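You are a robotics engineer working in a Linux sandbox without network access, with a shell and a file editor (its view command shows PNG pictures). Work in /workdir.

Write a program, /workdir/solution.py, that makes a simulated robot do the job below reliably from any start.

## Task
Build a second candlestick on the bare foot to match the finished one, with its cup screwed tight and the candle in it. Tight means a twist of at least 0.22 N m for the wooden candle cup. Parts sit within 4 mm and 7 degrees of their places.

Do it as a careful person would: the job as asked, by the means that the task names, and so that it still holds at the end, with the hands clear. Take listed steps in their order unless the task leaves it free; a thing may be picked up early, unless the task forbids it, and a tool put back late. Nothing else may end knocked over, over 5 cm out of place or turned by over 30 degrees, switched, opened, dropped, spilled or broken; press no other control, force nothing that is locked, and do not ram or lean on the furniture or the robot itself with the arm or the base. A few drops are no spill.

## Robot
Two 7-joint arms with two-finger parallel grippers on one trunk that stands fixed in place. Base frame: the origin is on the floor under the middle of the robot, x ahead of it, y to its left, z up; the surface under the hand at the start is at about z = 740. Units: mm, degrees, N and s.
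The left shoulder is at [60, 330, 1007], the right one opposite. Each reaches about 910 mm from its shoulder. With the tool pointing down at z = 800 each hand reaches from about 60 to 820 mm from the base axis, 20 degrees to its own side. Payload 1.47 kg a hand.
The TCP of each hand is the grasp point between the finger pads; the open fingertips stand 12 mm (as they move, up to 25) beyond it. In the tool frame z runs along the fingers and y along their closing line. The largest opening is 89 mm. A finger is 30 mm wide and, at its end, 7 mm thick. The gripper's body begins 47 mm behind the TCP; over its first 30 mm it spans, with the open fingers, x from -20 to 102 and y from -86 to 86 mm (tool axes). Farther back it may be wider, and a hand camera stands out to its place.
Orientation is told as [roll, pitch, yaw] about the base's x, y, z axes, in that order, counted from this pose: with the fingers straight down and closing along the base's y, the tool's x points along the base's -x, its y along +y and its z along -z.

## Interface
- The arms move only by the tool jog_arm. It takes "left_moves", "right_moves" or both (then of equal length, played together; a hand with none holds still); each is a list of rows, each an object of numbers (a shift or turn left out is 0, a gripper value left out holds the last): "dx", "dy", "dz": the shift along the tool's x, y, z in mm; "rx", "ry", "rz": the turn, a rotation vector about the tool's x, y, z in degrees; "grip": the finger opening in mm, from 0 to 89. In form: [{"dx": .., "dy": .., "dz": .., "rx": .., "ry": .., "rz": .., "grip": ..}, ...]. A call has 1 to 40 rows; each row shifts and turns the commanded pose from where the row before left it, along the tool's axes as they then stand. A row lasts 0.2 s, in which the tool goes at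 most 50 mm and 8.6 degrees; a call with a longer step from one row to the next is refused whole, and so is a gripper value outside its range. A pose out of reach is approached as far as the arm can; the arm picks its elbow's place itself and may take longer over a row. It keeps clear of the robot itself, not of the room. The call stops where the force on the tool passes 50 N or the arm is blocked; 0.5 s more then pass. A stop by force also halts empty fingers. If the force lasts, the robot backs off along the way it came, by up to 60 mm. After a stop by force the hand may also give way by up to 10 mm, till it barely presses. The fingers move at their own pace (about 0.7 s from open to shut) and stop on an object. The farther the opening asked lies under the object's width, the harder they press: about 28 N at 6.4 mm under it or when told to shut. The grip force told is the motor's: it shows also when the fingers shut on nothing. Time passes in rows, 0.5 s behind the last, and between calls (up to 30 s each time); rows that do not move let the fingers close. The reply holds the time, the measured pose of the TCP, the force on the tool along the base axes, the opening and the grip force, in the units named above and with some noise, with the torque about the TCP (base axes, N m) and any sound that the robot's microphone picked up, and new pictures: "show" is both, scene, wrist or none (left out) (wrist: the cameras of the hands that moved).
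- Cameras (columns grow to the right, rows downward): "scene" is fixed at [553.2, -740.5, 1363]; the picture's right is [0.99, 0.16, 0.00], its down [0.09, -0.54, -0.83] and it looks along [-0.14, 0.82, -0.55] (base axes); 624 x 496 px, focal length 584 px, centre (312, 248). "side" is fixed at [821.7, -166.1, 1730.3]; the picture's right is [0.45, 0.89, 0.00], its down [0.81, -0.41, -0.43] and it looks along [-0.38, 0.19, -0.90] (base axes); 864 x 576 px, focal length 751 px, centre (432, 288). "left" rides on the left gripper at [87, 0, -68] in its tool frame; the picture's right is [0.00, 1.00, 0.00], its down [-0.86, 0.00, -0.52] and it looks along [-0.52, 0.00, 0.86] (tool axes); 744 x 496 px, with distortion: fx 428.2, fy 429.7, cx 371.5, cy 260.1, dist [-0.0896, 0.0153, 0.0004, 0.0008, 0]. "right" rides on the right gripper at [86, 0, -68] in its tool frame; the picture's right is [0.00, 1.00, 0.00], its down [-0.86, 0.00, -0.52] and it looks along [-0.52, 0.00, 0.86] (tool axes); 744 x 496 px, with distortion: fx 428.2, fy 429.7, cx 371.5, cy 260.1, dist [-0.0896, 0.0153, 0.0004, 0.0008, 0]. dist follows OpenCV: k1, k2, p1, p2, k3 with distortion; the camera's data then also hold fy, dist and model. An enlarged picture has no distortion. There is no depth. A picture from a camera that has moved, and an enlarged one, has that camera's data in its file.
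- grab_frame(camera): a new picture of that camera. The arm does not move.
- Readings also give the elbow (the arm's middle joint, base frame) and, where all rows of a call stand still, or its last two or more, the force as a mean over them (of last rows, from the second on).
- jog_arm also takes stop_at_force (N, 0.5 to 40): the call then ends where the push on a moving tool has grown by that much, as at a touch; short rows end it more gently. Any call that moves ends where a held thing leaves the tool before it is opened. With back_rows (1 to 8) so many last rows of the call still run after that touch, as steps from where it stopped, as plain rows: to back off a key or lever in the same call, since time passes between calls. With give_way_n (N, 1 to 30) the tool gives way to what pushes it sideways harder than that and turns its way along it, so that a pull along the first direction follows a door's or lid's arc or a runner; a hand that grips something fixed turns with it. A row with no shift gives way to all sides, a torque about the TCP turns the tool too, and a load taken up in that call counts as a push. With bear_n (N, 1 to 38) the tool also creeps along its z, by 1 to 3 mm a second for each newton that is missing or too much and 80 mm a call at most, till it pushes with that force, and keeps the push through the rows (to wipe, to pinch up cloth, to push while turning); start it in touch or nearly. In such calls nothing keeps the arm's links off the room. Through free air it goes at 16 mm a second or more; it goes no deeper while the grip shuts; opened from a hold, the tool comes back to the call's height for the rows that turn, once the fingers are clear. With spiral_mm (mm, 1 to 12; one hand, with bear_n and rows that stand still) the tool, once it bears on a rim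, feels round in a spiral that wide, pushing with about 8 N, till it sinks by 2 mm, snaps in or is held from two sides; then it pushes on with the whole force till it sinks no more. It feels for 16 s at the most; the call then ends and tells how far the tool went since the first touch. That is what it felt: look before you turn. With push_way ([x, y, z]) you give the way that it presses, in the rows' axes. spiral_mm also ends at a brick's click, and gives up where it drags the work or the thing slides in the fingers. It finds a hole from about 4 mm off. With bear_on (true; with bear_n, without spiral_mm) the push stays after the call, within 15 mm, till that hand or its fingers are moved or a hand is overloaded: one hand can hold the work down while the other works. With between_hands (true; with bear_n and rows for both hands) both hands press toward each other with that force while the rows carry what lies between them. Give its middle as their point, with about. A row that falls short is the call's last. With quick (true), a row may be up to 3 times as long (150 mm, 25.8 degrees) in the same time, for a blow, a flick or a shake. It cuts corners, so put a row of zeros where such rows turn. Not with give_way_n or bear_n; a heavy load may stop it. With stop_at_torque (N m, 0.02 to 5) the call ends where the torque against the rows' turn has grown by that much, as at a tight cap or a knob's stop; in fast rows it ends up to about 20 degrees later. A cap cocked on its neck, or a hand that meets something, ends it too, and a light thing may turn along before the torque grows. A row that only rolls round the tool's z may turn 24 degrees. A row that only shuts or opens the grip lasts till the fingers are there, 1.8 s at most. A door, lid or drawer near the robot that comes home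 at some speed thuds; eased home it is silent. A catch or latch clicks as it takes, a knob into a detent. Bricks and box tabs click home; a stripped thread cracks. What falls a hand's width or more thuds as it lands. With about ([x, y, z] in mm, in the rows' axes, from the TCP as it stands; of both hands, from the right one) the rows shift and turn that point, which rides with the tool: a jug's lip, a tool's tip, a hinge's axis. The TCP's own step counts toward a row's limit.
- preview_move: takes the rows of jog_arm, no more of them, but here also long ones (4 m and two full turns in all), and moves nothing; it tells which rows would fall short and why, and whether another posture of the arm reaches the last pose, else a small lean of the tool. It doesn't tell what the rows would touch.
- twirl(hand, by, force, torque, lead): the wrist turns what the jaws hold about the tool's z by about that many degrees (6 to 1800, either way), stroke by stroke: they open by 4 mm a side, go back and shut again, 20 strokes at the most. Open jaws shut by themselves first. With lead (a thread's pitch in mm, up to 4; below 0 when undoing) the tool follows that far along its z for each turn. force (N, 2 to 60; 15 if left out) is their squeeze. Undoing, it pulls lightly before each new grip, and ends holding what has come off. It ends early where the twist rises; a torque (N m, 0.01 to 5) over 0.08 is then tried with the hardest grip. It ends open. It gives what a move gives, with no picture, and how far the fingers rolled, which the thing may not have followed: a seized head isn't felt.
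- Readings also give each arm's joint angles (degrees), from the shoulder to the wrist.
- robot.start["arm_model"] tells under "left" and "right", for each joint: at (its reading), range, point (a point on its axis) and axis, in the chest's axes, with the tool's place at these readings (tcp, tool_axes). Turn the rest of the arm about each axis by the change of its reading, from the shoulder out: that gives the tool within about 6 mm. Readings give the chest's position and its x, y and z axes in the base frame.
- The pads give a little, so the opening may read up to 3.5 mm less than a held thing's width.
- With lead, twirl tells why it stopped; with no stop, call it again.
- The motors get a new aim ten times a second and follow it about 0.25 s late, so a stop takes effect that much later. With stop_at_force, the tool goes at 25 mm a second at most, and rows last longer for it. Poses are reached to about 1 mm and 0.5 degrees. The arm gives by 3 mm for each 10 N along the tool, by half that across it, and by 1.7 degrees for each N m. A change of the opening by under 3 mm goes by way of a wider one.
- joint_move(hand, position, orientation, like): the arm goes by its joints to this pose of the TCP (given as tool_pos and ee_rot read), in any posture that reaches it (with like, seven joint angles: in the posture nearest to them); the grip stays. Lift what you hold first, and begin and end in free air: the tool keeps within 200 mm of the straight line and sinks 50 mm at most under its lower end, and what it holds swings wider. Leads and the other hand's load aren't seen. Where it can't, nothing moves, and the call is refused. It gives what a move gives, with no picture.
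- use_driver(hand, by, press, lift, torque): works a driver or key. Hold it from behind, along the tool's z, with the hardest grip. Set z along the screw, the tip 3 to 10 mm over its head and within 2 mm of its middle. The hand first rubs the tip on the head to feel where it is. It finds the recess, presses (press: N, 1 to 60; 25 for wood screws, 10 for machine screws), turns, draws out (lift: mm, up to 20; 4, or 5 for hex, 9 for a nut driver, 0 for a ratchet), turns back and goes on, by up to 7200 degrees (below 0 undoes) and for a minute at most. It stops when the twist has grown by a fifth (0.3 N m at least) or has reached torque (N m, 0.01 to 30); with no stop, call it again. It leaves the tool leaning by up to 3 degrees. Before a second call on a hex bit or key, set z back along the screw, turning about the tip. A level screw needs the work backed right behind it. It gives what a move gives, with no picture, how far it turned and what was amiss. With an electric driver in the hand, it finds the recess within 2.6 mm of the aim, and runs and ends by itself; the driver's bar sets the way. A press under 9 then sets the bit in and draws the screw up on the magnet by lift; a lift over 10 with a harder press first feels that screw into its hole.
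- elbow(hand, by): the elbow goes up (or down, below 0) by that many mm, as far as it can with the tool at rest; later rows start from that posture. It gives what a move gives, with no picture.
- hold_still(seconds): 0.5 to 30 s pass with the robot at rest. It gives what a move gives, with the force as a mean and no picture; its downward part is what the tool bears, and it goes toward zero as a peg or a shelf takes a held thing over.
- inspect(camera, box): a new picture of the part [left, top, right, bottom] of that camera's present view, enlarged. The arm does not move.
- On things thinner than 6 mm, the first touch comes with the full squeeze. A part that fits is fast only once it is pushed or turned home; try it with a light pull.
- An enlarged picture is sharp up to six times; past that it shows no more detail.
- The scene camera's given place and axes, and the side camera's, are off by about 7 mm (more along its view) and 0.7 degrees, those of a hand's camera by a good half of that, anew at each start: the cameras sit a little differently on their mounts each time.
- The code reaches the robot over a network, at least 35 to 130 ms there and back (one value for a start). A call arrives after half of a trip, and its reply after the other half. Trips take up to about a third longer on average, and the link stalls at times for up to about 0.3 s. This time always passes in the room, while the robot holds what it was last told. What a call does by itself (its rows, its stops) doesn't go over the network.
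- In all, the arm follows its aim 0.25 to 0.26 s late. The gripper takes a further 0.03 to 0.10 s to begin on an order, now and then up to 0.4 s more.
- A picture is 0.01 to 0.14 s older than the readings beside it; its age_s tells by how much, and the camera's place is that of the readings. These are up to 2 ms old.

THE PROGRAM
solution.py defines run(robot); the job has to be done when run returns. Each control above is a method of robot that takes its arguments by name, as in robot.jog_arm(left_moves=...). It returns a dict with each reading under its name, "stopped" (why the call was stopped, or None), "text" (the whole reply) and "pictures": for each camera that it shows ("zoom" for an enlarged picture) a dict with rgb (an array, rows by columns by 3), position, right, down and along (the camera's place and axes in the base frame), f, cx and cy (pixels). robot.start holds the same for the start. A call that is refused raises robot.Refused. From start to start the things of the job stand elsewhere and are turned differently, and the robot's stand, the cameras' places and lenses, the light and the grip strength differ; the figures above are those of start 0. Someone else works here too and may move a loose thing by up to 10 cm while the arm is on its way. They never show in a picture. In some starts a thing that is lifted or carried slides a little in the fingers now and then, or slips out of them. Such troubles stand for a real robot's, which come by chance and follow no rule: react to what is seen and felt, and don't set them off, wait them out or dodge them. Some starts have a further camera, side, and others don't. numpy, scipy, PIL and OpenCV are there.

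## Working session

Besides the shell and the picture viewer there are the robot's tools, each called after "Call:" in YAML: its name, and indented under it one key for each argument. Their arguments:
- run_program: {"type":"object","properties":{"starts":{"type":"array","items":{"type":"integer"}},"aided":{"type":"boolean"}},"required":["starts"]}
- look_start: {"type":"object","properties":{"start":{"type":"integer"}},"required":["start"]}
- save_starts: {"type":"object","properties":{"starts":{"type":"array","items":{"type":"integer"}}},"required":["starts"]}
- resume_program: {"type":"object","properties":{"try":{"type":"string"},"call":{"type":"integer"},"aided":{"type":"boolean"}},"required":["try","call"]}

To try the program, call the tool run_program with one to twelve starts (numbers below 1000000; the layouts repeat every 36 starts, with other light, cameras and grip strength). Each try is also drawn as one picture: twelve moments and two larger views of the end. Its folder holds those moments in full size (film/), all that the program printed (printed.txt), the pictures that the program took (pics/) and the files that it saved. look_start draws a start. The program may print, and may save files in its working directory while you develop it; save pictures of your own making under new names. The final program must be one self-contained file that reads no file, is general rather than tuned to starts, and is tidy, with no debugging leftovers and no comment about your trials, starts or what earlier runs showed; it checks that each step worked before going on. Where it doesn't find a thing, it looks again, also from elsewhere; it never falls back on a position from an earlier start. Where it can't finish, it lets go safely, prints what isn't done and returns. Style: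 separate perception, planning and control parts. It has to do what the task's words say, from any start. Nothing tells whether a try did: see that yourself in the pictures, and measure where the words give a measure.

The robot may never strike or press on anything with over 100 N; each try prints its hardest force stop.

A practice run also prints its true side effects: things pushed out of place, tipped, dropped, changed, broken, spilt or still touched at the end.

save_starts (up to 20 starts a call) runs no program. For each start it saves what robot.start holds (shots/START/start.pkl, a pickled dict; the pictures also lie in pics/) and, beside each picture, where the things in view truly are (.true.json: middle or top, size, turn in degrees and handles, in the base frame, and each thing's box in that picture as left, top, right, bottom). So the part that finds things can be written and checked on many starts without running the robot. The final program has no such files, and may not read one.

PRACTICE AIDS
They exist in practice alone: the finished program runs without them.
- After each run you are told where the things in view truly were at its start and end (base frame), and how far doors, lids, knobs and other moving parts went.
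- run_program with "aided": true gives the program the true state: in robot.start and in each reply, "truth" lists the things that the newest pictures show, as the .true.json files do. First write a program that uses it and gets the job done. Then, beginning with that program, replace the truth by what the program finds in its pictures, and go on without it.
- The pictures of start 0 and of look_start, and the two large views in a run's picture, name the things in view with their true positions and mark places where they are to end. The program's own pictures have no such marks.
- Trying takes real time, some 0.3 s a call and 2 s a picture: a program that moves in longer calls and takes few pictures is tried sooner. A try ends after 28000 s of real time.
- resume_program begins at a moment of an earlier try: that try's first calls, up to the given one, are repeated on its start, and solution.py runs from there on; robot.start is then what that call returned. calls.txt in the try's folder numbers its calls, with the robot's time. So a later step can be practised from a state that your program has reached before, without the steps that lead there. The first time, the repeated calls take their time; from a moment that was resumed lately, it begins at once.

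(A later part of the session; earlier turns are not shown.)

```bash
cd /workdir && cat src/e_plan.py
```

```text
# --------------------------------------------------------------------------------------
# Planning
# --------------------------------------------------------------------------------------

HAND_OUTLINE = np.array([(95, 0, -70), (107, 0, -90), (-20, 0, -50), (-55, 0, -87), (-55, 0, -122)], float)
HEADINGS = np.arange(0.0, 360.0, 10.0)
LIFT = 100.0


def fingertip(opening):
    """How far the fingertips stand beyond the TCP; they swing on an arc as they close."""
    sine = 0.645 - (89.0 - opening) / 110.0
    return 12.3 + 55.0 * (math.sqrt(1.0 - sine * sine) - 0.7644)


def gripper_balls(opening):
    """Balls (x, y, z, radius) in the tool frame that cover the hand above its pads' ends."""
    tip, half = fingertip(opening), opening / 2.0
    balls = []
    for side in (-1, 1):
        balls += [(x, side * (half + 3.5), tip - back, 4.5)
                  for x in (-11.5, -4, 4, 11.5) for back in (4.5, 12, 20, 28, 35)]
        balls += [(0, side * (half + 8), tip - back, 9) for back in (16, 28)]
        balls += [(0, side * (half + 14), tip - 46, 15), (0, side * (half + 28), tip - 60, 13),
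                  (0, side * (half / 2 + 42), tip - 82, 14), (0, side * 48, -168, 12)]
        for y in (12, 36):
            balls += [(-8, side * y, -60, 13), (15, side * y, -60, 13), (2, side * y, -84, 26)]
        balls += [(0, side * 22, -112, 34), (0, side * 16, -140, 38)]
        balls += [(x, side * 12, z, 8) for x in (-48, -38) for z in (-94, -105, -116)]
    balls += [(54, 0, -114, 9), (70, 0, -103, 9), (90, 0, -86, 21), (0, 0, -175, 42),
              (0, 0, -215, 48), (0, 0, -260, 52)]
    return np.array(balls, float)


def clearance(centres, radii, posts):
    """Least gap of the balls (..., n, 3) to each upright post (x, y, radius, bottom, top)."""
    centres = centres[..., None, :].astype(np.float32)
    posts = np.asarray(posts, np.float32)
    across = np.hypot(centres[..., 0] - posts[:, 0], centres[..., 1] - posts[:, 1]) - posts[:, 2]
    along = np.maximum(centres[..., 2] - posts[:, 4], posts[:, 3] - centres[..., 2])
    gap = np.hypot(np.maximum(across, 0), np.maximum(along, 0)) + np.minimum(np.maximum(across, along), 0)
    return (gap - radii[:, None]).min(-2)


class ArmModel:
    """Kinematics of one arm, for many postures at once (joint angles in degrees)."""

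    STRETCHED_ELBOW = 23.0

    def __init__(self, description, chest):
        self.zero = np.array(description["at"], float)
        self.limits = np.array(description["range"], float)
        self.points = np.array(description["point"], float) + chest
        self.axes = unit(np.array(description["axis"], float))
        self.tcp = np.array(description["tcp"], float) + chest
        self.tool_axes = Rotation.from_matrix(np.array(description["tool_axes"]).T).as_matrix()
        self.shoulder = self.points[1]
        wrist = self.tool_axes.T @ (self.points[5] - self.tcp)
        self.wrist = wrist * UP
        self.reach = np.linalg.norm(np.diff(self.points[[1, 3, 5]], axis=0), axis=1).sum() + np.hypot(*wrist[:2])

    def forward(self, postures):
        """TCP, tool axes, and each joint's point and axis."""
        angles = np.radians(np.atleast_2d(postures) - self.zero)
        rotation = np.tile(np.eye(3), (len(angles), 1, 1))
        shift = np.zeros((len(angles), 3))
        points, axes = [], []
        for point, axis, angle in zip(self.points, self.axes, angles.T):
            points.append(rotation @ point + shift)
            axes.append(rotation @ axis)
            cross = np.cross(np.eye(3), axis)
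            angle = angle[:, None, None]
            rotation = rotation @ (np.eye(3) + np.sin(angle) * cross
                                   + (1 - np.cos(angle)) * (cross @ cross))
            shift = points[-1] - rotation @ point
        return (rotation @ self.tcp + shift, rotation @ self.tool_axes,
                np.stack(points, 1), np.stack(axes, 1))

    def solve(self, positions, rotations, seeds, steps=30):
        """Postures for tool poses, keeping each seed's upper-arm roll; and which were found."""
        postures = np.array(np.atleast_2d(seeds), float)
        free = [0, 1, 3, 4, 5, 6]
        for _ in range(steps):
            tcp, axes_now, points, axes = self.forward(postures)
            twist = Rotation.from_matrix(rotations @ axes_now.transpose(0, 2, 1)).as_rotvec()
            error = np.hstack([(positions - tcp) / 300.0, twist])
            miss = np.linalg.norm(error, axis=1)
            if miss.max() < 1e-4:
                break
            jacobian = np.concatenate([np.cross(axes, tcp[:, None] - points) / 300.0, axes], 2)[:, free]
            damping = (1e-5 + 0.02 * miss ** 2)[:, None, None] * np.eye(6)
            step = np.degrees(np.linalg.solve(jacobian @ jacobian.transpose(0, 2, 1) + damping,
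                                              jacobian @ error[..., None])[..., 0])
            postures[:, free] += step / np.maximum(1.0, np.abs(step).max(1, keepdims=True) / 30.0)
            postures[:, 3] = np.maximum(postures[:, 3], self.STRETCHED_ELBOW + 3.0)
        return postures, miss < 2e-3

    def bearing(self, position):
        """Heading from the shoulder to a position."""
        offset = np.asarray(position)[..., :2] - self.shoulder[:2]
        return np.degrees(np.arctan2(offset[..., 1], offset[..., 0]))

    def postures_for(self, positions, rotations, rolls=(0.0, -35.0, 35.0)):
        """All the ways found to reach each pose: the pose's index and the posture."""
        index = np.tile(np.arange(len(positions)), 2 * len(rolls))
        seeds = np.tile([0.0, 25.0, 0.0, 105.0, 0.0, 55.0, 0.0], (len(index), 1))
        seeds[:, 2] = np.repeat(rolls, 2 * len(positions))
        seeds[:, 0] = self.axes[0, 2] * (self.bearing(positions[index]) - self.bearing(
            self.forward(seeds)[2][:, 4]))
        flipped = (np.arange(len(index)) // len(positions)) % 2 == 1
        _, tool, _, axes = self.forward(seeds)
        wanted = rotations[index][:, :, 2]
        hinge = unit(np.cross(axes[:, 4], wanted)) * np.sign(
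            np.sum(np.cross(axes[:, 4], tool[:, :, 2]) * axes[:, 5], 1, keepdims=True))
        hinge[flipped] *= -1
        seeds[:, 4] = self._turn_onto(axes[:, 5], hinge, axes[:, 4])
        _, tool, _, axes = self.forward(seeds)
        seeds[:, 5] += self._turn_onto(tool[:, :, 2], wanted, axes[:, 5])
        _, tool, _, axes = self.forward(seeds)
        seeds[:, 6] += self._turn_onto(tool[:, :, 0], rotations[index][:, :, 0], axes[:, 6])
        postures, found = self.solve(positions[index], rotations[index], seeds)
        postures = (postures + 180.0) % 360.0 - 180.0
        found &= self.slack(postures) > 0
        return index[found], postures[found]

    @staticmethod
    def _turn_onto(start, end, axis):
        return np.degrees(np.arctan2(np.sum(np.cross(start, end) * axis, 1), np.sum(start * end, 1)))

    def roll_left(self, posture):
        """How far the tool can still roll on about its z, and how far back."""
        roll = posture[6] * np.sign(self.axes[6] @ self.tool_axes[:, 2])
        reach = np.abs(self.limits[6]).min() - 13.0
        return reach - roll, reach + roll

    def slack(self, postures):
        """Degrees left before a joint's limit or a singular posture."""
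        to_limits = np.minimum(postures - self.limits[:, 0], self.limits[:, 1] - postures).min(-1)
        return np.minimum.reduce([to_limits - 4.0, postures[..., 3] - self.STRETCHED_ELBOW - 8.0,
                                  np.abs(postures[..., 5]) - 8.0])

    def balls(self, postures, hand_balls):
        """Centres and radii of the balls that cover the hand, then the wrist and forearm."""
        tcp, tool, points, axes = self.forward(postures)
        hand = tcp[:, None] + hand_balls[:, :3] @ tool.transpose(0, 2, 1)
        elbow, wrist, hinge = points[:, 3], points[:, 4], axes[:, 5]
        arm = [wrist - 35 * hinge, wrist + 35 * hinge]
        arm += [wrist + share * (elbow - wrist) for share in (0.25, 0.5, 0.75, 1.0)]
        radii = np.r_[hand_balls[:, 3], 62, 62, 75, 80, 85, 85]
        return np.concatenate([hand, np.stack(arm, 1)], 1), radii


@dataclass
class Grasp:
    """How a hand holds a part: the tool's axes in the part's frame, and its base in the tool's."""
    shape: Shape
    axes: np.ndarray
    anchor: np.ndarray
    gape: float
    tilt: float = 0.0
    has_failed: bool = False

    @classmethod
    def standing(cls, shape, lean, side=0.0, spare=24.0):
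        """The part's axis runs through the pads' lowest corner, or their middle if upright."""
        axes = tool_rotation(0.0, lean)
        corner = np.array([15.0 * np.sign(lean), side * RING_MIDDLE, fingertip(shape.width)])
        pad_height = max(shape.pad_height, (axes @ corner)[2] - np.min(HAND_OUTLINE @ axes[2]) + 10.0)
        if pad_height > max(shape.pad_height, shape.band[1] - 12.0):
            return None
        anchor = corner + axes.T @ np.array([np.sign(lean), 0.0, -pad_height])
        return cls(shape, axes, anchor, min(89.0, shape.width + spare))

    @classmethod
    def fallen(cls, shape, lean, roll, along_pad, height):
        """The given point of the pads' ends meets the part's axis at a height."""
        axes = tool_rotation(roll, lean)
        anchor = np.array([along_pad, 0.0, fingertip(shape.width) - 5.0]) - axes[2] * height
        return cls(shape, axes, anchor, min(89.0, shape.width + 24.0))

    def tool_pose(self, pose, heading):
        """Where the tool is for a pose of the part; a tilted part sets the heading itself."""
        if np.hypot(*pose.axis[:2]) > 0.01:
            heading = math.degrees(math.atan2(pose.axis[1], pose.axis[0]))
        tilt = angle_between(pose.axis, UP)
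        rotation = Rotation.from_euler("ZY", [heading, tilt], degrees=True).as_matrix() @ self.axes
        return pose.base - rotation @ self.anchor, rotation

    def part_pose(self, position, rotation):
        return Pose(position + rotation @ self.anchor, rotation @ self.axes[2])

    def take(self, pose, position, rotation):
        """Notes where the part stood as the fingers closed; they bring it to their middle."""
        across = self.anchor[1]
        self.anchor = rotation.T @ (pose.base - position)
        self.anchor[1] = across
        self.tilt = round(angle_between(pose.axis, UP))

    def follow(self, pose, position, rotation):
        """Takes over the pose in which the part was seen, with the tool at the given one."""
        self.anchor = rotation.T @ (pose.base - position)
        self.axes = self.axes @ turn(np.cross(rotation.T @ pose.axis, self.axes[2]))

    def clears_table(self, tilt):
        position, rotation = self.tool_pose(Pose.resting(self.shape, np.zeros(2), tilt), 0.0)
        tips = np.array([(x, 0.0, fingertip(self.shape.width)) for x in (-15.0, 15.0)])
        return (rotation[2, 2] < -0.4 and position[2] + np.min(tips @ rotation[2]) > TABLE_Z + 1.5
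                and position[2] + np.min(HAND_OUTLINE @ rotation[2]) > TABLE_Z + 8.0)

    def load_balls(self):
        """Small balls in the tool frame, all round the held part."""
        angles = np.arange(8) * math.pi / 4.0
        circle = self.shape.radius * np.c_[np.cos(angles), np.sin(angles), 0.0 * angles]
        points = np.vstack([circle + z * UP for z in np.linspace(0.0, self.shape.height, 3)] + [np.zeros(3)])
        return np.c_[self.anchor + points @ self.axes, np.full(len(points), 4.0)]


@dataclass
class Stance:
    """A pose of the part, the hand's heading, and the posture at the top of a straight way down."""
    pose: Pose
    heading: float
    top: np.ndarray
    cost: float


class Planner:
    """Chooses postures and routes for one arm among upright posts."""

    TRANSIT_GAP = 22.0
    PARKED = np.array([-25.0, -36.0, 0.0, 128.0, 0.0, 88.0, -120.0])
    MAST = (40.0, 0.0, 45.0, TABLE_Z, 2000.0)
    TABLE = (0.0, 0.0, 5000.0, 0.0, TABLE_Z)

    def __init__(self, model):
        self.model = model
        self.own_base = (*model.shoulder[:2], 70.0, TABLE_Z, model.shoulder[2] + 70.0)

    def posts_of_arm(self, posture):
        centres, radii = self.model.balls(posture, np.array([(0, 0, -30, 90), (40, 0, -110, 90),
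                                                             (0, 0, -220, 70)], float))
        return [(x, y, r, z - r, z + r) for (x, y, z), r in zip(centres[0], radii)]

    def gaps(self, postures, hand_balls, posts):
        """For each posture, the gaps of hand and arm to each post, the table and the robot."""
        centres, radii = self.model.balls(postures, hand_balls)
        to_wrist = len(hand_balls) + 2
        return np.hstack([clearance(centres, radii, [*posts, self.MAST, self.TABLE]),
                          clearance(centres[:, :to_wrist], radii[:to_wrist], [self.own_base])])

    def stances(self, grasp, ways, rise, opening, posts, least_gap=4.0):
        """Of the ways (pose, heading), those to which the grasp can come straight down; best first."""
        positions, rotations = map(np.array, zip(*(grasp.tool_pose(*way) for way in ways)))
        hand_balls = gripper_balls(opening)
        centres = positions[:, None] + hand_balls[:, :3] @ rotations.transpose(0, 2, 1)
        hand_gap = clearance(centres, hand_balls[:, 3], [*posts, self.MAST, self.own_base]).min(1)
        stretch = np.linalg.norm(positions + rotations @ self.model.wrist - self.model.shoulder, axis=1)
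        clear = np.flatnonzero((hand_gap >= least_gap) & (stretch < self.model.reach))
        if not len(clear):
            return []
        index, postures = self.model.postures_for(positions[clear], rotations[clear])
        index = clear[index]
        slack, arm_gap = np.full((2, len(index)), np.inf)
        swing = np.zeros(len(index))
        for height in np.linspace(0.0, rise, 2 + int(rise // 45)) if len(index) else ():
            raised, found = self.model.solve(positions[index] + height * UP, rotations[index], postures, 8)
            swing = np.maximum(swing, np.abs(raised - postures).max(1))
            postures = raised
            slack = np.minimum(slack, np.where(found, self.model.slack(postures), -1.0))
            arm_gap = np.minimum(arm_gap, self.gaps(postures, hand_balls[:0], posts).min(1))
        good = (slack > 0) & (arm_gap > 8.0) & (swing < 35.0)
        inward = np.sum(rotations[index, :2, 2] * unit(self.model.shoulder[:2] - positions[index, :2]), 1)
        cost = (np.maximum(0.0, 22.0 - hand_gap[index]) * 0.25 + np.maximum(0.0, 22.0 - slack) * 0.2
                + np.maximum(0.0, 45.0 - arm_gap) * 0.05 + np.abs(postures[:, 2]) * 0.02 + swing * 0.04
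                + np.maximum(0.0, inward + 0.3) * 2.5 + (postures[:, 5] < 0) * 2.0)
        return sorted((Stance(*ways[index[i]], postures[i], cost[i]) for i in np.flatnonzero(good)),
                      key=lambda stance: stance.cost)

    def route(self, start, goal, hand_balls, posts):
        """Postures that lead from start to goal with room to spare, or None."""
        ends = np.array([start, goal])
        needed = np.minimum(self.gaps(ends, hand_balls, posts).min(0) - 2.0, self.TRANSIT_GAP)
        for stops in self.detours(ends):
            route = [start, *stops, goal]
            line = np.vstack([np.linspace(a, b, 2 + int(np.abs(b - a).max() / 3.0))
                              for a, b in zip(route, route[1:])])
            if (self.gaps(line, hand_balls, posts) >= needed).all():
                return route[1:]
        return None

    def detours(self, ends):
        """Ever longer ways between two postures, as the postures to pass through."""
        yield []
        positions, rotations, _, _ = self.model.forward(ends)
        inward = unit((self.model.shoulder - positions) * [1, 1, 0])
        for height, back in ((60, 0), (120, 0), (180, 0), (120, 80), (240, 80), (240, 160), (320, 160)):
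            raised, found = self.model.solve(positions + height * UP + back * inward, rotations, ends)
            found &= self.model.slack(raised) > -3.0
            yield from (raised[keep] for keep in ([0], [1], [0, 1]) if found[keep].all())
        folded = ends.copy()
        folded[:, 1:4] = self.PARKED[1:4]
        yield folded


@dataclass
class Move:
    """Which hand takes a thing, how, and where it takes it."""
    hand: str
    grasp: Grasp
    source: Stance
    target: Stance

    @property
    def cost(self):
        return self.source.cost + self.target.cost + 0.02 * np.abs(self.source.top - self.target.top).max()

    @property
    def ends_on_stick(self):
        return self.target.pose.base[2] > TABLE_Z + 1.0 and self.target.pose.axis[2] > 0.99


def cheapest(moves):
    return min(moves, key=lambda move: move.cost, default=None)


def pairings(hand, grasp, sources, targets):
    return [Move(hand, grasp, *pair) for pair in itertools.product(sources[:10], targets[:10])]


class Tactics:
    """Chooses the next move from what the scene holds."""

    def __init__(self, scene, planners):
        self.scene, self.planners = scene, planners

    def next_move(self, part):
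        """The next move towards getting a part onto the stick, or None."""
        if part is not CANDLE and not self.can_screw(0.0 if self.scene.built else 6.0):
            return self.sliding_stick(lambda: self.can_screw(10.0))
        return self.fetching(part) or self.sliding_stick(
            lambda: (part is CANDLE or self.can_screw(6.0)) and self.fetching(part))

    def fetching(self, part):
        pose, thing = self.scene.pose(part.name), self.scene.things[part.name]
        if not thing.tilt:
            return self.mounting(part, pose) or self.bringing_near(part, pose)
        return self.righting(part, pose, thing.tilt)

    def posts(self, hand, without=()):
        other = next(planner for name, planner in self.planners.items() if name != hand)
        return self.scene.posts(without) + other.posts_of_arm(other.PARKED)

    def on_table(self, hand, grasp, poses, rise=LIFT):
        """Stances for taking a part from, or setting it at, any of the poses."""
        ways = [(pose, heading) for pose in poses
                for heading in (HEADINGS if abs(pose.axis[2]) > 0.99 else [0.0])]
        return self.planners[hand].stances(grasp, ways, rise, grasp.gape, self.posts(hand, [grasp.shape.name]))

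    def on_stick(self, hand, grasp):
        """Stances for lowering a part to its seat."""
        part, planner = grasp.shape, self.planners[hand]
        seat = Pose(self.scene.seat(part).base + UP * (BOSS_TOP - DISC_TOP) * (part is RING))
        posts = self.posts(hand, [part.name, FOOT.name])
        if part not in (CUP, CANDLE):
            posts.append((*seat.base[:2], ROD_RADIUS, TABLE_Z, TABLE_Z + ROD_TOP))
        rise = max(TABLE_Z + ROD_TOP + 35.0 - seat.base[2], 50.0)
        stances = planner.stances(grasp, [(seat, heading) for heading in HEADINGS], rise,
                                  part.width + 10.0, posts, 3.0)
        return [stance for stance in stances if part is not CUP or planner.model.roll_left(stance.top)[0] > 150.0]

    @staticmethod
    def grasps(shape, leans, spare=24.0):
        sides = (-1.0, 1.0) if shape is RING else (0.0,)
        return filter(None, (Grasp.standing(shape, lean, side, spare) for lean in leans for side in sides))

    def mounting(self, part, pose):
        """The best move that takes a standing part straight to its seat, or None."""
        usual, others = ((0,), (0,)) if part is CUP else ((40,), (40, 45, 50, 55))
        for leans, spare in ((usual, 24.0), (others, 13.0)):
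            moves = []
            for hand, grasp in itertools.product(self.planners, self.grasps(part, leans, spare)):
                sources = self.on_table(hand, grasp, [pose])
                moves += pairings(hand, grasp, sources, sources and self.on_stick(hand, grasp))
            if moves:
                return cheapest(moves)
        return None

    def free_spots(self, part, hand, near):
        """Roomy spots on the table that are handy for an arm, the nearer ones first."""
        spots = np.mgrid[300.0:760.0:30.0, -420.0:421.0:30.0].reshape(2, -1).T
        room = self.scene.room_at(spots, [part.name]) - part.radius
        handy = np.linalg.norm(spots - self.planners[hand].model.shoulder[:2], axis=1) - 500.0
        cost = np.abs(handy) + 0.3 * np.linalg.norm(spots - near[:2], axis=1) - 4.0 * np.minimum(room, 70.0)
        chosen = []
        for index in np.argsort(cost):
            if room[index] > 20.0 and all(np.linalg.norm(spots[index] - spot) > 70.0 for spot in chosen):
                chosen.append(spots[index])
        return chosen[:8]

    def setting_down(self, hand, grasp, tilt, near, is_good=lambda pose: True):
        """Stances for setting a held part down at a tilt, in the first free spot that is good."""
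        for spot in self.free_spots(grasp.shape, hand, near):
            poses = [Pose.resting(grasp.shape, spot, tilt, heading) for heading in (HEADINGS if tilt else [0.0])]
            for stance in self.on_table(hand, grasp, poses)[:6 if tilt else 1]:
                if is_good(stance.pose):
                    return [stance]
        return []

    def bringing_near(self, part, pose):
        """A move that takes a standing part to where it can be mounted from, or None."""
        for grasp in self.grasps(part, (40, 50, 20, 0, -30, -45, -55, -65), 14.0):
            for hand in self.planners:
                sources = self.on_table(hand, grasp, [pose], 85.0)
                targets = sources and self.setting_down(hand, grasp, 0.0, pose.base,
                                                        lambda there: self.mounting(part, there))
                if targets:
                    return cheapest(pairings(hand, grasp, sources, targets))
        return None

    @staticmethod
    def grasps_of_fallen(part, tilt, end_tilt):
        """For each lean and side, the most central hold that clears the table at both tilts."""
        middle, spread = np.mean(part.band), min(np.ptp(part.band) / 2.0 - 2.0, 14.0)
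        holds = sorted(itertools.product((0.0, -6.0, 6.0, -11.0, 11.0), np.linspace(-spread, spread, 5)),
                       key=lambda hold: abs(hold[0]) + 0.5 * abs(hold[1]))
        for lean in (0, -20, 20, -30, 30, -40, 35, -45, 40, -50, 45, -55, 50, -60, -65):
            for roll, sign in ((0.0, 1.0), (180.0, -1.0)):
                grasps = (Grasp.fallen(part, lean + sign * tilt, roll, along, middle + up) for along, up in holds)
                yield from itertools.islice((grasp for grasp in grasps
                                             if grasp.clears_table(tilt) and grasp.clears_table(end_tilt)), 1)

    def righting(self, part, pose, tilt, may_turn=True):
        """A move that stands a fallen part up, or at least brings it nearer to that, or None."""
        poses = [pose] if 180 in part.tilts else [pose, Pose(pose.base + part.height * pose.axis, -pose.axis)]
        ends = [end for end in (0.0, 51.0, 68.0, 90.0) if end < tilt - 30.0] + [tilt] * may_turn
        for end in ends:
            def is_good(there):
                return end < tilt or self.righting(part, there, tilt, False)

            for grasp, hand in itertools.product(self.grasps_of_fallen(part, tilt, end), self.planners):
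                sources = self.on_table(hand, grasp, poses)
                targets = sources and self.setting_down(hand, grasp, end, pose.base, is_good)
                if targets:
                    return cheapest(pairings(hand, grasp, sources, targets))
        return None

    def screwing(self, hand):
        """Stances for turning the cup from above."""
        apart = np.linalg.norm(self.scene.pose(FOOT.name).base - self.scene.pose(FINISHED.name).base)
        has_room = apart > HAND_OUTLINE[:, 0].max() + CUP.radius + 10.0
        return self.on_stick(hand, Grasp.standing(CUP, 0)) if has_room else []

    def can_screw(self, margin):
        """Whether a hand could turn the cup even if the foot stood farther off by the margin."""
        for hand, planner in self.planners.items():
            outward = unit((self.scene.pose(FOOT.name).base - planner.model.shoulder) * [1, 1, 0])
            with self.scene.supposing(FOOT.name, margin * outward):
                if self.screwing(hand):
                    return True
        return False

    def sliding_stick(self, is_good):
        """The shortest slide of the stick over the table after which things are good, or None."""
        base = self.scene.pose(FOOT.name).base
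        room_now = self.scene.room_at(base[None, :2], [FOOT.name])[0]
        for length, angle in itertools.product((25.0, 35.0, 45.0, 70.0, 100.0, 140.0), range(90, 450, 30)):
            shift = turn(math.radians(angle) * UP)[:, 0] * length
            path = np.linspace(base, base + shift, 8)[:, :2]
            if self.scene.room_at(path, [FOOT.name]).min() < min(FOOT.radius + 8.0, room_now - 1.0):
                continue
            with self.scene.supposing(FOOT.name, shift):
                helps = is_good()
            move = helps and cheapest(self.slides(shift))
            if move:
                return move
        return None

    def slides(self, shift):
        """Moves that take hold of the stick low down and slide it, keeping the hand's heading."""
        def stances(hand, grasp):
            ways = [(self.scene.pose(FOOT.name), heading) for heading in HEADINGS]
            return self.planners[hand].stances(grasp, ways, ROD_TOP, grasp.gape, self.posts(hand), 2.0)

        for hand, grasp in itertools.product(self.planners, self.grasps(self.scene.stick, (40, 55))):
            sources = stances(hand, grasp)
            with self.scene.supposing(FOOT.name, shift):
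                targets = stances(hand, grasp)
            yield from (Move(hand, grasp, source, target) for source, target in itertools.product(sources, targets)
                        if source.heading == target.heading and np.abs(source.top - target.top).max() < 35.0)
```

```bash
cd /workdir && cat src/f_hand.py src/g_job.py
```

```text
# --------------------------------------------------------------------------------------
# Control
# --------------------------------------------------------------------------------------

class Link:
    """Calls the robot and keeps its newest readings."""

    def __init__(self, robot):
        self.robot = robot
        self.readings = dict(robot.start)

    def call(self, control, **arguments):
        try:
            reply = getattr(self.robot, control)(**arguments)
        except self.robot.Refused as refusal:
            raise Setback(f"{control} was refused: {refusal}") from refusal
        self.readings.update(reply)
        return reply


class Hand:
    """Moves one arm and its gripper, and notices when what it holds is gone."""

    def __init__(self, link, name):
        self.link, self.name = link, name
        self.model = ArmModel(link.readings["arm_model"][name], np.array(link.readings["chest position"]))
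        self.planner = Planner(self.model)
        self.grasp = None
        self.safe_height = TABLE_Z + FINISHED.height + LIFT

    def reading(self, what):
        return np.array(self.link.readings[f"{self.name}_{what}"], float)

    @property
    def position(self):
        return self.reading("tool_pos")

    @property
    def rotation(self):
        return Rotation.from_euler("xyz", self.reading("ee_rot"), degrees=True).as_matrix() @ TOOL_DOWN

    @property
    def posture(self):
        return self.reading("joint angles")

    @property
    def opening(self):
        return float(self.reading("opening"))

    @property
    def load_pose(self):
        return self.grasp.part_pose(self.position, self.rotation)

    def call(self, control, **arguments):
        """Calls a control and returns why it was stopped, if it was."""
        stopped = self.link.call(control, **arguments)["stopped"]
        if self.grasp and "left the tool" in (stopped or ""):
            self.link.call("hold_still", seconds=1.0)
        if self.grasp and self.opening < self.grasp.shape.width - 9.0:
            lost, self.grasp = self.grasp.shape, None
            raise Setback(f"the {lost.name} slipped out of the {self.name} hand")
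        return stopped

    def jog(self, rows, **options):
        for first in range(0, len(rows), 40):
            stopped = self.call("jog_arm", **{f"{self.name}_moves": rows[first:first + 40]}, **options)
            if stopped:
                return stopped
        return None

    def feel_towards(self, position, rotation=None, step=25.0, **options):
        """Goes straight to a pose in rows of about the given step, unless it is stopped."""
        start = self.rotation
        shift = position - self.position
        twist = np.zeros(3) if rotation is None else Rotation.from_matrix(start.T @ rotation).as_rotvec()
        count = max(1, math.ceil(np.linalg.norm(shift) / step), math.ceil(np.linalg.norm(twist) / 0.12))
        rows = []
        for row in range(count):
            values = np.r_[(start @ turn(twist * row / count)).T @ shift, np.degrees(twist)] / count
            rows.append(dict(zip(("dx", "dy", "dz", "rx", "ry", "rz"), values.tolist())))
        return self.jog(rows, **options)

    def glide(self, position, rotation=None, step=25.0, **options):
        """Goes straight to a pose through what should be free air."""
        if self.feel_towards(position, rotation, step, **options):
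            raise Setback(f"the {self.name} hand met something")

    def settle(self, position, rotation, tolerance=0.65, **options):
        """Corrects the pose until it reads right."""
        for _ in range(6):
            miss = np.linalg.norm((self.position - position) * [1.0, 1.0, 0.7])
            if miss < tolerance and Rotation.from_matrix(self.rotation.T @ rotation).magnitude() < 0.012:
                return
            self.glide(position, rotation, **options)

    def press(self, force, rows=3, **options):
        """Creeps straight down until the tool bears with the force."""
        return self.jog([{"dz": 0.0}] * rows, bear_n=force, push_way=(self.rotation.T @ -UP).tolist(), **options)

    def roll(self, angle, step=22.0, **options):
        """Turns the tool about its own z; clockwise, seen from behind, for a positive angle."""
        count = math.ceil(abs(angle) / step)
        return self.jog([{"rz": angle / count} for _ in range(count)], **options)

    def grip(self, opening):
        self.jog([{"grip": float(np.clip(opening, 0.0, 89.0))}])

    def close_on(self, shape):
        self.grip(0.0)
        if abs(self.opening - shape.width) > 6.0:
            raise Setback(f"the {self.name} hand did not get hold of the {shape.name}")

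    def let_go(self):
        self.grasp = None
        self.grip(self.opening + 10.0)

    def rise(self):
        """Goes straight up to the height from which it came down."""
        if self.position[2] < self.safe_height - 3.0:
            self.glide(np.r_[self.position[:2], self.safe_height], step=18.0)

    def travel(self, goal, posts):
        """Goes to a posture by a route that clears the posts."""
        balls = gripper_balls(self.opening)
        if self.grasp:
            balls = np.vstack([balls, self.grasp.load_balls()])
        route = self.planner.route(self.posture, goal, balls, posts)
        if route is None:
            raise Setback(f"no free route for the {self.name} arm")
        for leg_end in route:
            start = self.posture
            count = math.ceil(np.max(np.abs(leg_end - start) / [30, 30, 30, 30, 70, 70, 70]))
            for posture in np.linspace(start, leg_end, count + 1)[1:]:
                position, rotation, _, _ = self.model.forward(posture)
                angles = Rotation.from_matrix(rotation[0] @ TOOL_DOWN).as_euler("xyz", degrees=True)
                stopped = self.call("joint_move", hand=self.name, position=position[0].tolist(),
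                                    orientation=angles.tolist(), like=posture.tolist())
                self.safe_height = self.position[2]
                if stopped:
                    raise Setback(f"the {self.name} arm was stopped on its way")


class Job:
    """Builds the candlestick step by step, and looks at the table anew after every setback."""

    MOST_STEPS = 70
    MOST_SETBACKS = 14
    HOVER = 45.0
    TIGHTENING_TORQUE = 0.33
    VIEWS = np.array([[12, -32, 0, 108, 0, 100, -165], [2, 1, 0, 90, 31, 88, -89], [28, -21, 0, 118, -17, 56, 34],
                      [36, 10, 0, 80, -29, 100, 115], [22, 12, 0, 72, 0, 92, 22]], float)
    OTHER_VIEWS = np.array([[-16, 6, 0, 6, 0, -8, 50], [16, 6, 0, 6, 0, 8, 40]], float)
    LOW_THINGS = (650.0, 0.0, 520.0, TABLE_Z, TABLE_Z + CANDLE.height)

    def __init__(self, robot):
        self.link = Link(robot)
        self.hands = {name: Hand(self.link, name) for name in HANDS}
        self.fixed_cameras = [camera for camera in robot.start["pictures"] if camera not in HANDS]
        self.scene = Scene([*HANDS, *self.fixed_cameras])
        self.tactics = Tactics(self.scene, {name: hand.planner for name, hand in self.hands.items()})
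        self.scene_is_stale = True
        self.cup_is_tight = False

    # The course of the job

    def build(self):
        setbacks = 0
        for _ in range(self.MOST_STEPS):
            try:
                if self.scene_is_stale:
                    self.survey()
                elif self.remaining():
                    self.advance()
                else:
                    return self.check_result()
            except Setback as setback:
                print(f"Setback: {setback}.")
                self.scene_is_stale = True
                setbacks += 1
                if setbacks > self.MOST_SETBACKS:
                    break
        raise GiveUp("too many attempts failed")

    def remaining(self):
        """What is still to do, in words."""
        steps = [f"put the {part.name} on" for part in PARTS if part not in self.scene.built]
        return steps + ["screw the cup tight"] * (not self.cup_is_tight)

    @property
    def next_part(self):
        return next((part for part in PARTS if part not in self.scene.built), None)

    @property
    def laden_hand(self):
        return next((hand for hand in self.hands.values() if hand.grasp), None)

    def advance(self):
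        if self.laden_hand:
            return self.resume_carrying(self.laden_hand)
        if CUP in self.scene.built and not self.cup_is_tight:
            return self.screw_cup()
        move = self.tactics.next_move(self.next_part)
        if move is None:
            raise Setback(f"found no way to bring the {self.next_part.name} to the foot")
        hand = self.hands[move.hand]
        if move.grasp.shape is self.scene.stick:
            return self.slide_stick(hand, move)
        self.pick_up(hand, move)
        return self.mount(hand, move.target) if move.ends_on_stick else self.set_down(hand, move.target)

    def resume_carrying(self, hand):
        """Goes on with a part that is still held after a setback, or sets it down for a new try."""
        grasp = hand.grasp
        may_mount = grasp.shape is self.next_part and grasp.tilt == 0.0 and self.tactics.can_screw(0.0)
        stances = may_mount and self.tactics.on_stick(hand.name, grasp)
        if stances and not grasp.has_failed:
            return self.mount(hand, stances[0])
        return self.put_away(hand)

    def put_away(self, hand):
        near = self.scene.pose(FOOT.name).base
        stances = self.tactics.setting_down(hand.name, hand.grasp, hand.grasp.tilt, near)
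        if not stances:
            raise Setback(f"found no free spot for the {hand.grasp.shape.name}")
        self.set_down(hand, stances[0])

    def check_result(self):
        self.park()
        picture = self.look(self.fixed_cameras[0])
        if self.scene.sight(picture, FOOT.name).support < 0.3:
            raise Setback("the candlestick is not seen where it was built")

    def stop_safely(self):
        """Sets down what is held and takes the hands away, as far as that can be done."""
        with contextlib.suppress(Setback):
            self.withdraw()
            if self.laden_hand:
                self.put_away(self.laden_hand)
        with contextlib.suppress(Setback):
            self.withdraw()
            self.park()

    # Looking

    def look(self, camera):
        hand = self.hands.get(camera)
        if hand:
            hand.call("hold_still", seconds=0.5)
        reply = self.link.call("grab_frame", camera=camera)
        picture = Picture(camera, reply["pictures"][camera], self.scene.adjustment.mounts)
        if hand:
            picture.ride_on(hand.position, hand.rotation, hand.opening)
        return picture

    def look_around(self, change):
        """Pictures from the fixed cameras and from each free hand in each of the views."""
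        self.park()
        pictures = [self.look(camera) for camera in self.fixed_cameras]
        for hand in self.hands.values():
            if not hand.grasp:
                hand.grip(89.0)
                for view in self.VIEWS + change:
                    self.travel(hand, view)
                    pictures.append(self.look(hand.name))
                self.park()
        return pictures

    def survey(self):
        """Finds the foot and the loose parts; if any is missing, looks again from elsewhere."""
        self.withdraw()
        held = self.laden_hand and self.laden_hand.grasp.shape
        for change in (0.0, *self.OTHER_VIEWS):
            self.scene.survey(self.look_around(change), self.next_part, held)
            missing = self.scene.missing(held)
            if not missing:
                self.scene_is_stale = False
                return
        raise GiveUp(f"could not find the {' and the '.join(missing)}")

    def confirm(self, picture, name):
        """Checks that a thing is where it is expected, and takes its exact place from the picture."""
        fit = self.scene.sight(picture, name, 0.0)
        if fit.support < 0.55:
            raise Setback(f"the {name} is not where it was")
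        self.scene.adjustment.solve()

    # Moving about

    def travel(self, hand, posture):
        other = next(other for other in self.hands.values() if other is not hand)
        held = [hand.grasp.shape.name] if hand.grasp else []
        hand.travel(posture, [*self.scene.posts(held), self.LOW_THINGS, *other.planner.posts_of_arm(other.posture)])

    def park(self, but=None):
        for hand in self.hands.values():
            if hand is not but and np.abs(hand.posture - Planner.PARKED).max() > 8.0:
                self.travel(hand, Planner.PARKED)

    def withdraw(self):
        for hand in self.hands.values():
            if not hand.grasp:
                hand.let_go()
            hand.rise()

    # Handling

    def approach(self, hand, grasp, stance):
        """Brings the open fingers round a thing, checking on the way that it is still there."""
        name = grasp.shape.name
        self.park(but=hand)
        hand.grip(grasp.gape)
        self.travel(hand, stance.top)
        self.scene.put(grasp.shape, stance.pose, 1.0)
        for height in (self.HOVER, 0.0):
            position, rotation = grasp.tool_pose(self.scene.pose(name), stance.heading)
            hand.glide(position + height * UP, rotation, stop_at_force=8.0)
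            self.confirm(self.look(hand.name), name)
        hand.settle(*grasp.tool_pose(self.scene.pose(name), stance.heading), 0.8, stop_at_force=6.0)

    def pick_up(self, hand, move):
        grasp = move.grasp
        self.approach(hand, grasp, move.source)
        hand.close_on(grasp.shape)
        grasp.take(self.scene.pose(grasp.shape.name), hand.position, hand.rotation)
        hand.grasp = grasp
        hand.rise()

    def set_down(self, hand, stance):
        grasp = hand.grasp
        self.park(but=hand)
        self.travel(hand, stance.top)
        self.check_hold(hand, self.look(hand.name))
        position, rotation = grasp.tool_pose(stance.pose, stance.heading)
        hand.glide(position + 14.0 * UP, rotation, stop_at_force=6.0)
        hand.feel_towards(position - 5.0 * UP, rotation, 1.5, stop_at_force=3.0)
        self.scene.put(grasp.shape, Pose.resting(grasp.shape, hand.load_pose.base))
        self.scene_is_stale = grasp.tilt > 0.0
        hand.let_go()
        hand.grip(grasp.gape)
        hand.rise()

    def slide_stick(self, hand, move):
        self.approach(hand, move.grasp, move.source)
        hand.close_on(self.scene.stick)
        shift = move.target.pose.base - move.source.pose.base
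        hand.glide(hand.position + shift, step=4.0, stop_at_force=15.0)
        self.scene.put(self.scene.stick, Pose(self.scene.pose(FOOT.name).base + shift))
        hand.grip(move.grasp.gape)
        hand.glide(hand.position + self.HOVER * UP)
        self.confirm(self.look(hand.name), FOOT.name)
        hand.rise()

    def check_hold(self, hand, picture):
        """Follows the held part if it has slid or turned in the fingers."""
        expected, (along, across, ahead) = hand.load_pose, hand.rotation.T
        fit = fit_outline(picture, hand.grasp.shape, expected, [4.0 * along, 4.0 * ahead, 0.5 * across],
                          [0.1 * across])
        shift = np.linalg.norm(fit.pose.base - expected.base)
        if fit.support > 0.6 and (shift > 2.5 or angle_between(fit.pose.axis, expected.axis) > 5.0):
            hand.grasp.follow(fit.pose, hand.position, hand.rotation)

    def mount(self, hand, stance):
        """Lowers the held part over the rod, or into the cup, and leaves it on its seat."""
        grasp, part = hand.grasp, hand.grasp.shape
        entry = SEATS[CUP] + CUP.height if part is CANDLE else ROD_TOP
        landing = {RING: BOSS_TOP - 4.0, CUP: SEATS[CUP] + 5.0}.get(part, SEATS[part])

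        def tool_at(level):
            return grasp.tool_pose(Pose(self.scene.pose(FOOT.name).base + level * UP), stance.heading)

        def level():
            return hand.load_pose.base[2] - TABLE_Z

        self.park(but=hand)
        self.travel(hand, stance.top)
        hand.settle(*tool_at(entry + 14.0), 1.5)
        picture = self.look(hand.name)
        self.check_hold(hand, picture)
        picture.cover(hand.position + grasp.load_balls()[:, :3] @ hand.rotation.T)
        self.confirm(picture, FOOT.name)
        hand.settle(*tool_at(entry + 3.0), stop_at_force=4.0)
        grasp.has_failed = True
        entered = max(entry - 7.0, landing + 2.5)
        hand.feel_towards(*tool_at(max(entry - 12.0, landing - 2.0)), 1.5, stop_at_force=3.0)
        if level() > entered:
            hand.press(4.0, spiral_mm=4.0)
        self.scene.put(self.scene.stick, self.scene.pose(FOOT.name), 1.5)
        if level() > entered:
            raise Setback(f"the {part.name} did not go on")
        if level() > landing + 8.0:
            hand.feel_towards(hand.position - (level() - landing - 6.0) * UP, step=10.0, stop_at_force=8.0)
        hand.feel_towards(hand.position - (level() - landing + 4.0) * UP, step=1.5, stop_at_force=3.0)
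        if part is CUP and angle_between(hand.rotation[:, 2], -UP) < 2.0:
            self.spin_cup(hand)
        hand.let_go()
        hand.glide(hand.position + self.HOVER * UP, step=12.0)
        self.confirm_seated(self.look(hand.name), part)
        hand.rise()

    def confirm_seated(self, picture, part):
        seat = self.scene.seat(part)
        fit = fit_outline(picture, part, seat, np.diag([1.5, 1.5, 3.0]), (), self.scene.solids([part.name]))
        if fit.support < 0.5 or fit.pose.base[2] - seat.base[2] > (8.0 if part is CUP else 3.5):
            raise Setback(f"the {part.name} is not on its seat")
        self.scene.add_to_stick(part)
        self.confirm(picture, FOOT.name)

    # The cup's thread

    def screw_cup(self):
        """Runs the cup down its thread stroke by stroke, and then twists it tight."""
        options = [(stance.cost, name, stance) for name in HANDS for stance in self.tactics.screwing(name)]
        if not options:
            move = self.tactics.sliding_stick(lambda: self.tactics.can_screw(10.0))
            if move is None:
                raise Setback("the cup is out of reach")
            return self.slide_stick(self.hands[move.hand], move)
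        _, name, stance = min(options, key=lambda option: option[0])
        hand = self.hands[name]
        self.park(but=hand)
        hand.grip(CUP.width + 16.0)
        self.travel(hand, stance.top)
        for _ in range(8):
            self.regrip_cup(hand, hand.model.roll_left(hand.posture)[1])
            if self.spin_cup(hand):
                break
        stops = 0
        for _ in range(8):
            self.regrip_cup(hand, max(0.0, 90.0 - hand.model.roll_left(hand.posture)[0]))
            hand.press(12.0)
            stops = stops + 1 if hand.roll(42.0, 3.0, bear_n=12.0, stop_at_torque=self.TIGHTENING_TORQUE) else 0
            if stops == 2:
                break
        hand.grip(CUP.width + 16.0)
        hand.rise()
        if stops < 2:
            raise Setback("the cup did not become tight")
        self.cup_is_tight = True

    def regrip_cup(self, hand, back):
        """Opens, turns back, and takes hold of the cup again squarely from above."""
        grasp = Grasp.standing(CUP, 0)
        hand.grip(CUP.width + 16.0)
        hand.roll(-back)
        self.scene.put(self.scene.stick, self.scene.pose(FOOT.name), 3.0)
        self.confirm(self.look(hand.name), FOOT.name)
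        heading = math.degrees(math.atan2(-hand.rotation[1, 0], -hand.rotation[0, 0]))
        hand.settle(*grasp.tool_pose(Pose(self.scene.seat(CUP).base + 2.0 * UP), heading), stop_at_force=8.0)
        hand.close_on(CUP)

    @staticmethod
    def spin_cup(hand):
        """Turns the cup on as far as the wrist goes; tells whether it met its seat."""
        return hand.roll(hand.model.roll_left(hand.posture)[0], 20.0, bear_n=4.0, stop_at_torque=0.1)


def run(robot):
    job = Job(robot)
    try:
        job.build()
    except GiveUp as reason:
        job.stop_safely()
        print(f"Stopped, because {reason}. Not done: {', '.join(job.remaining()) or 'the last check'}.")
```

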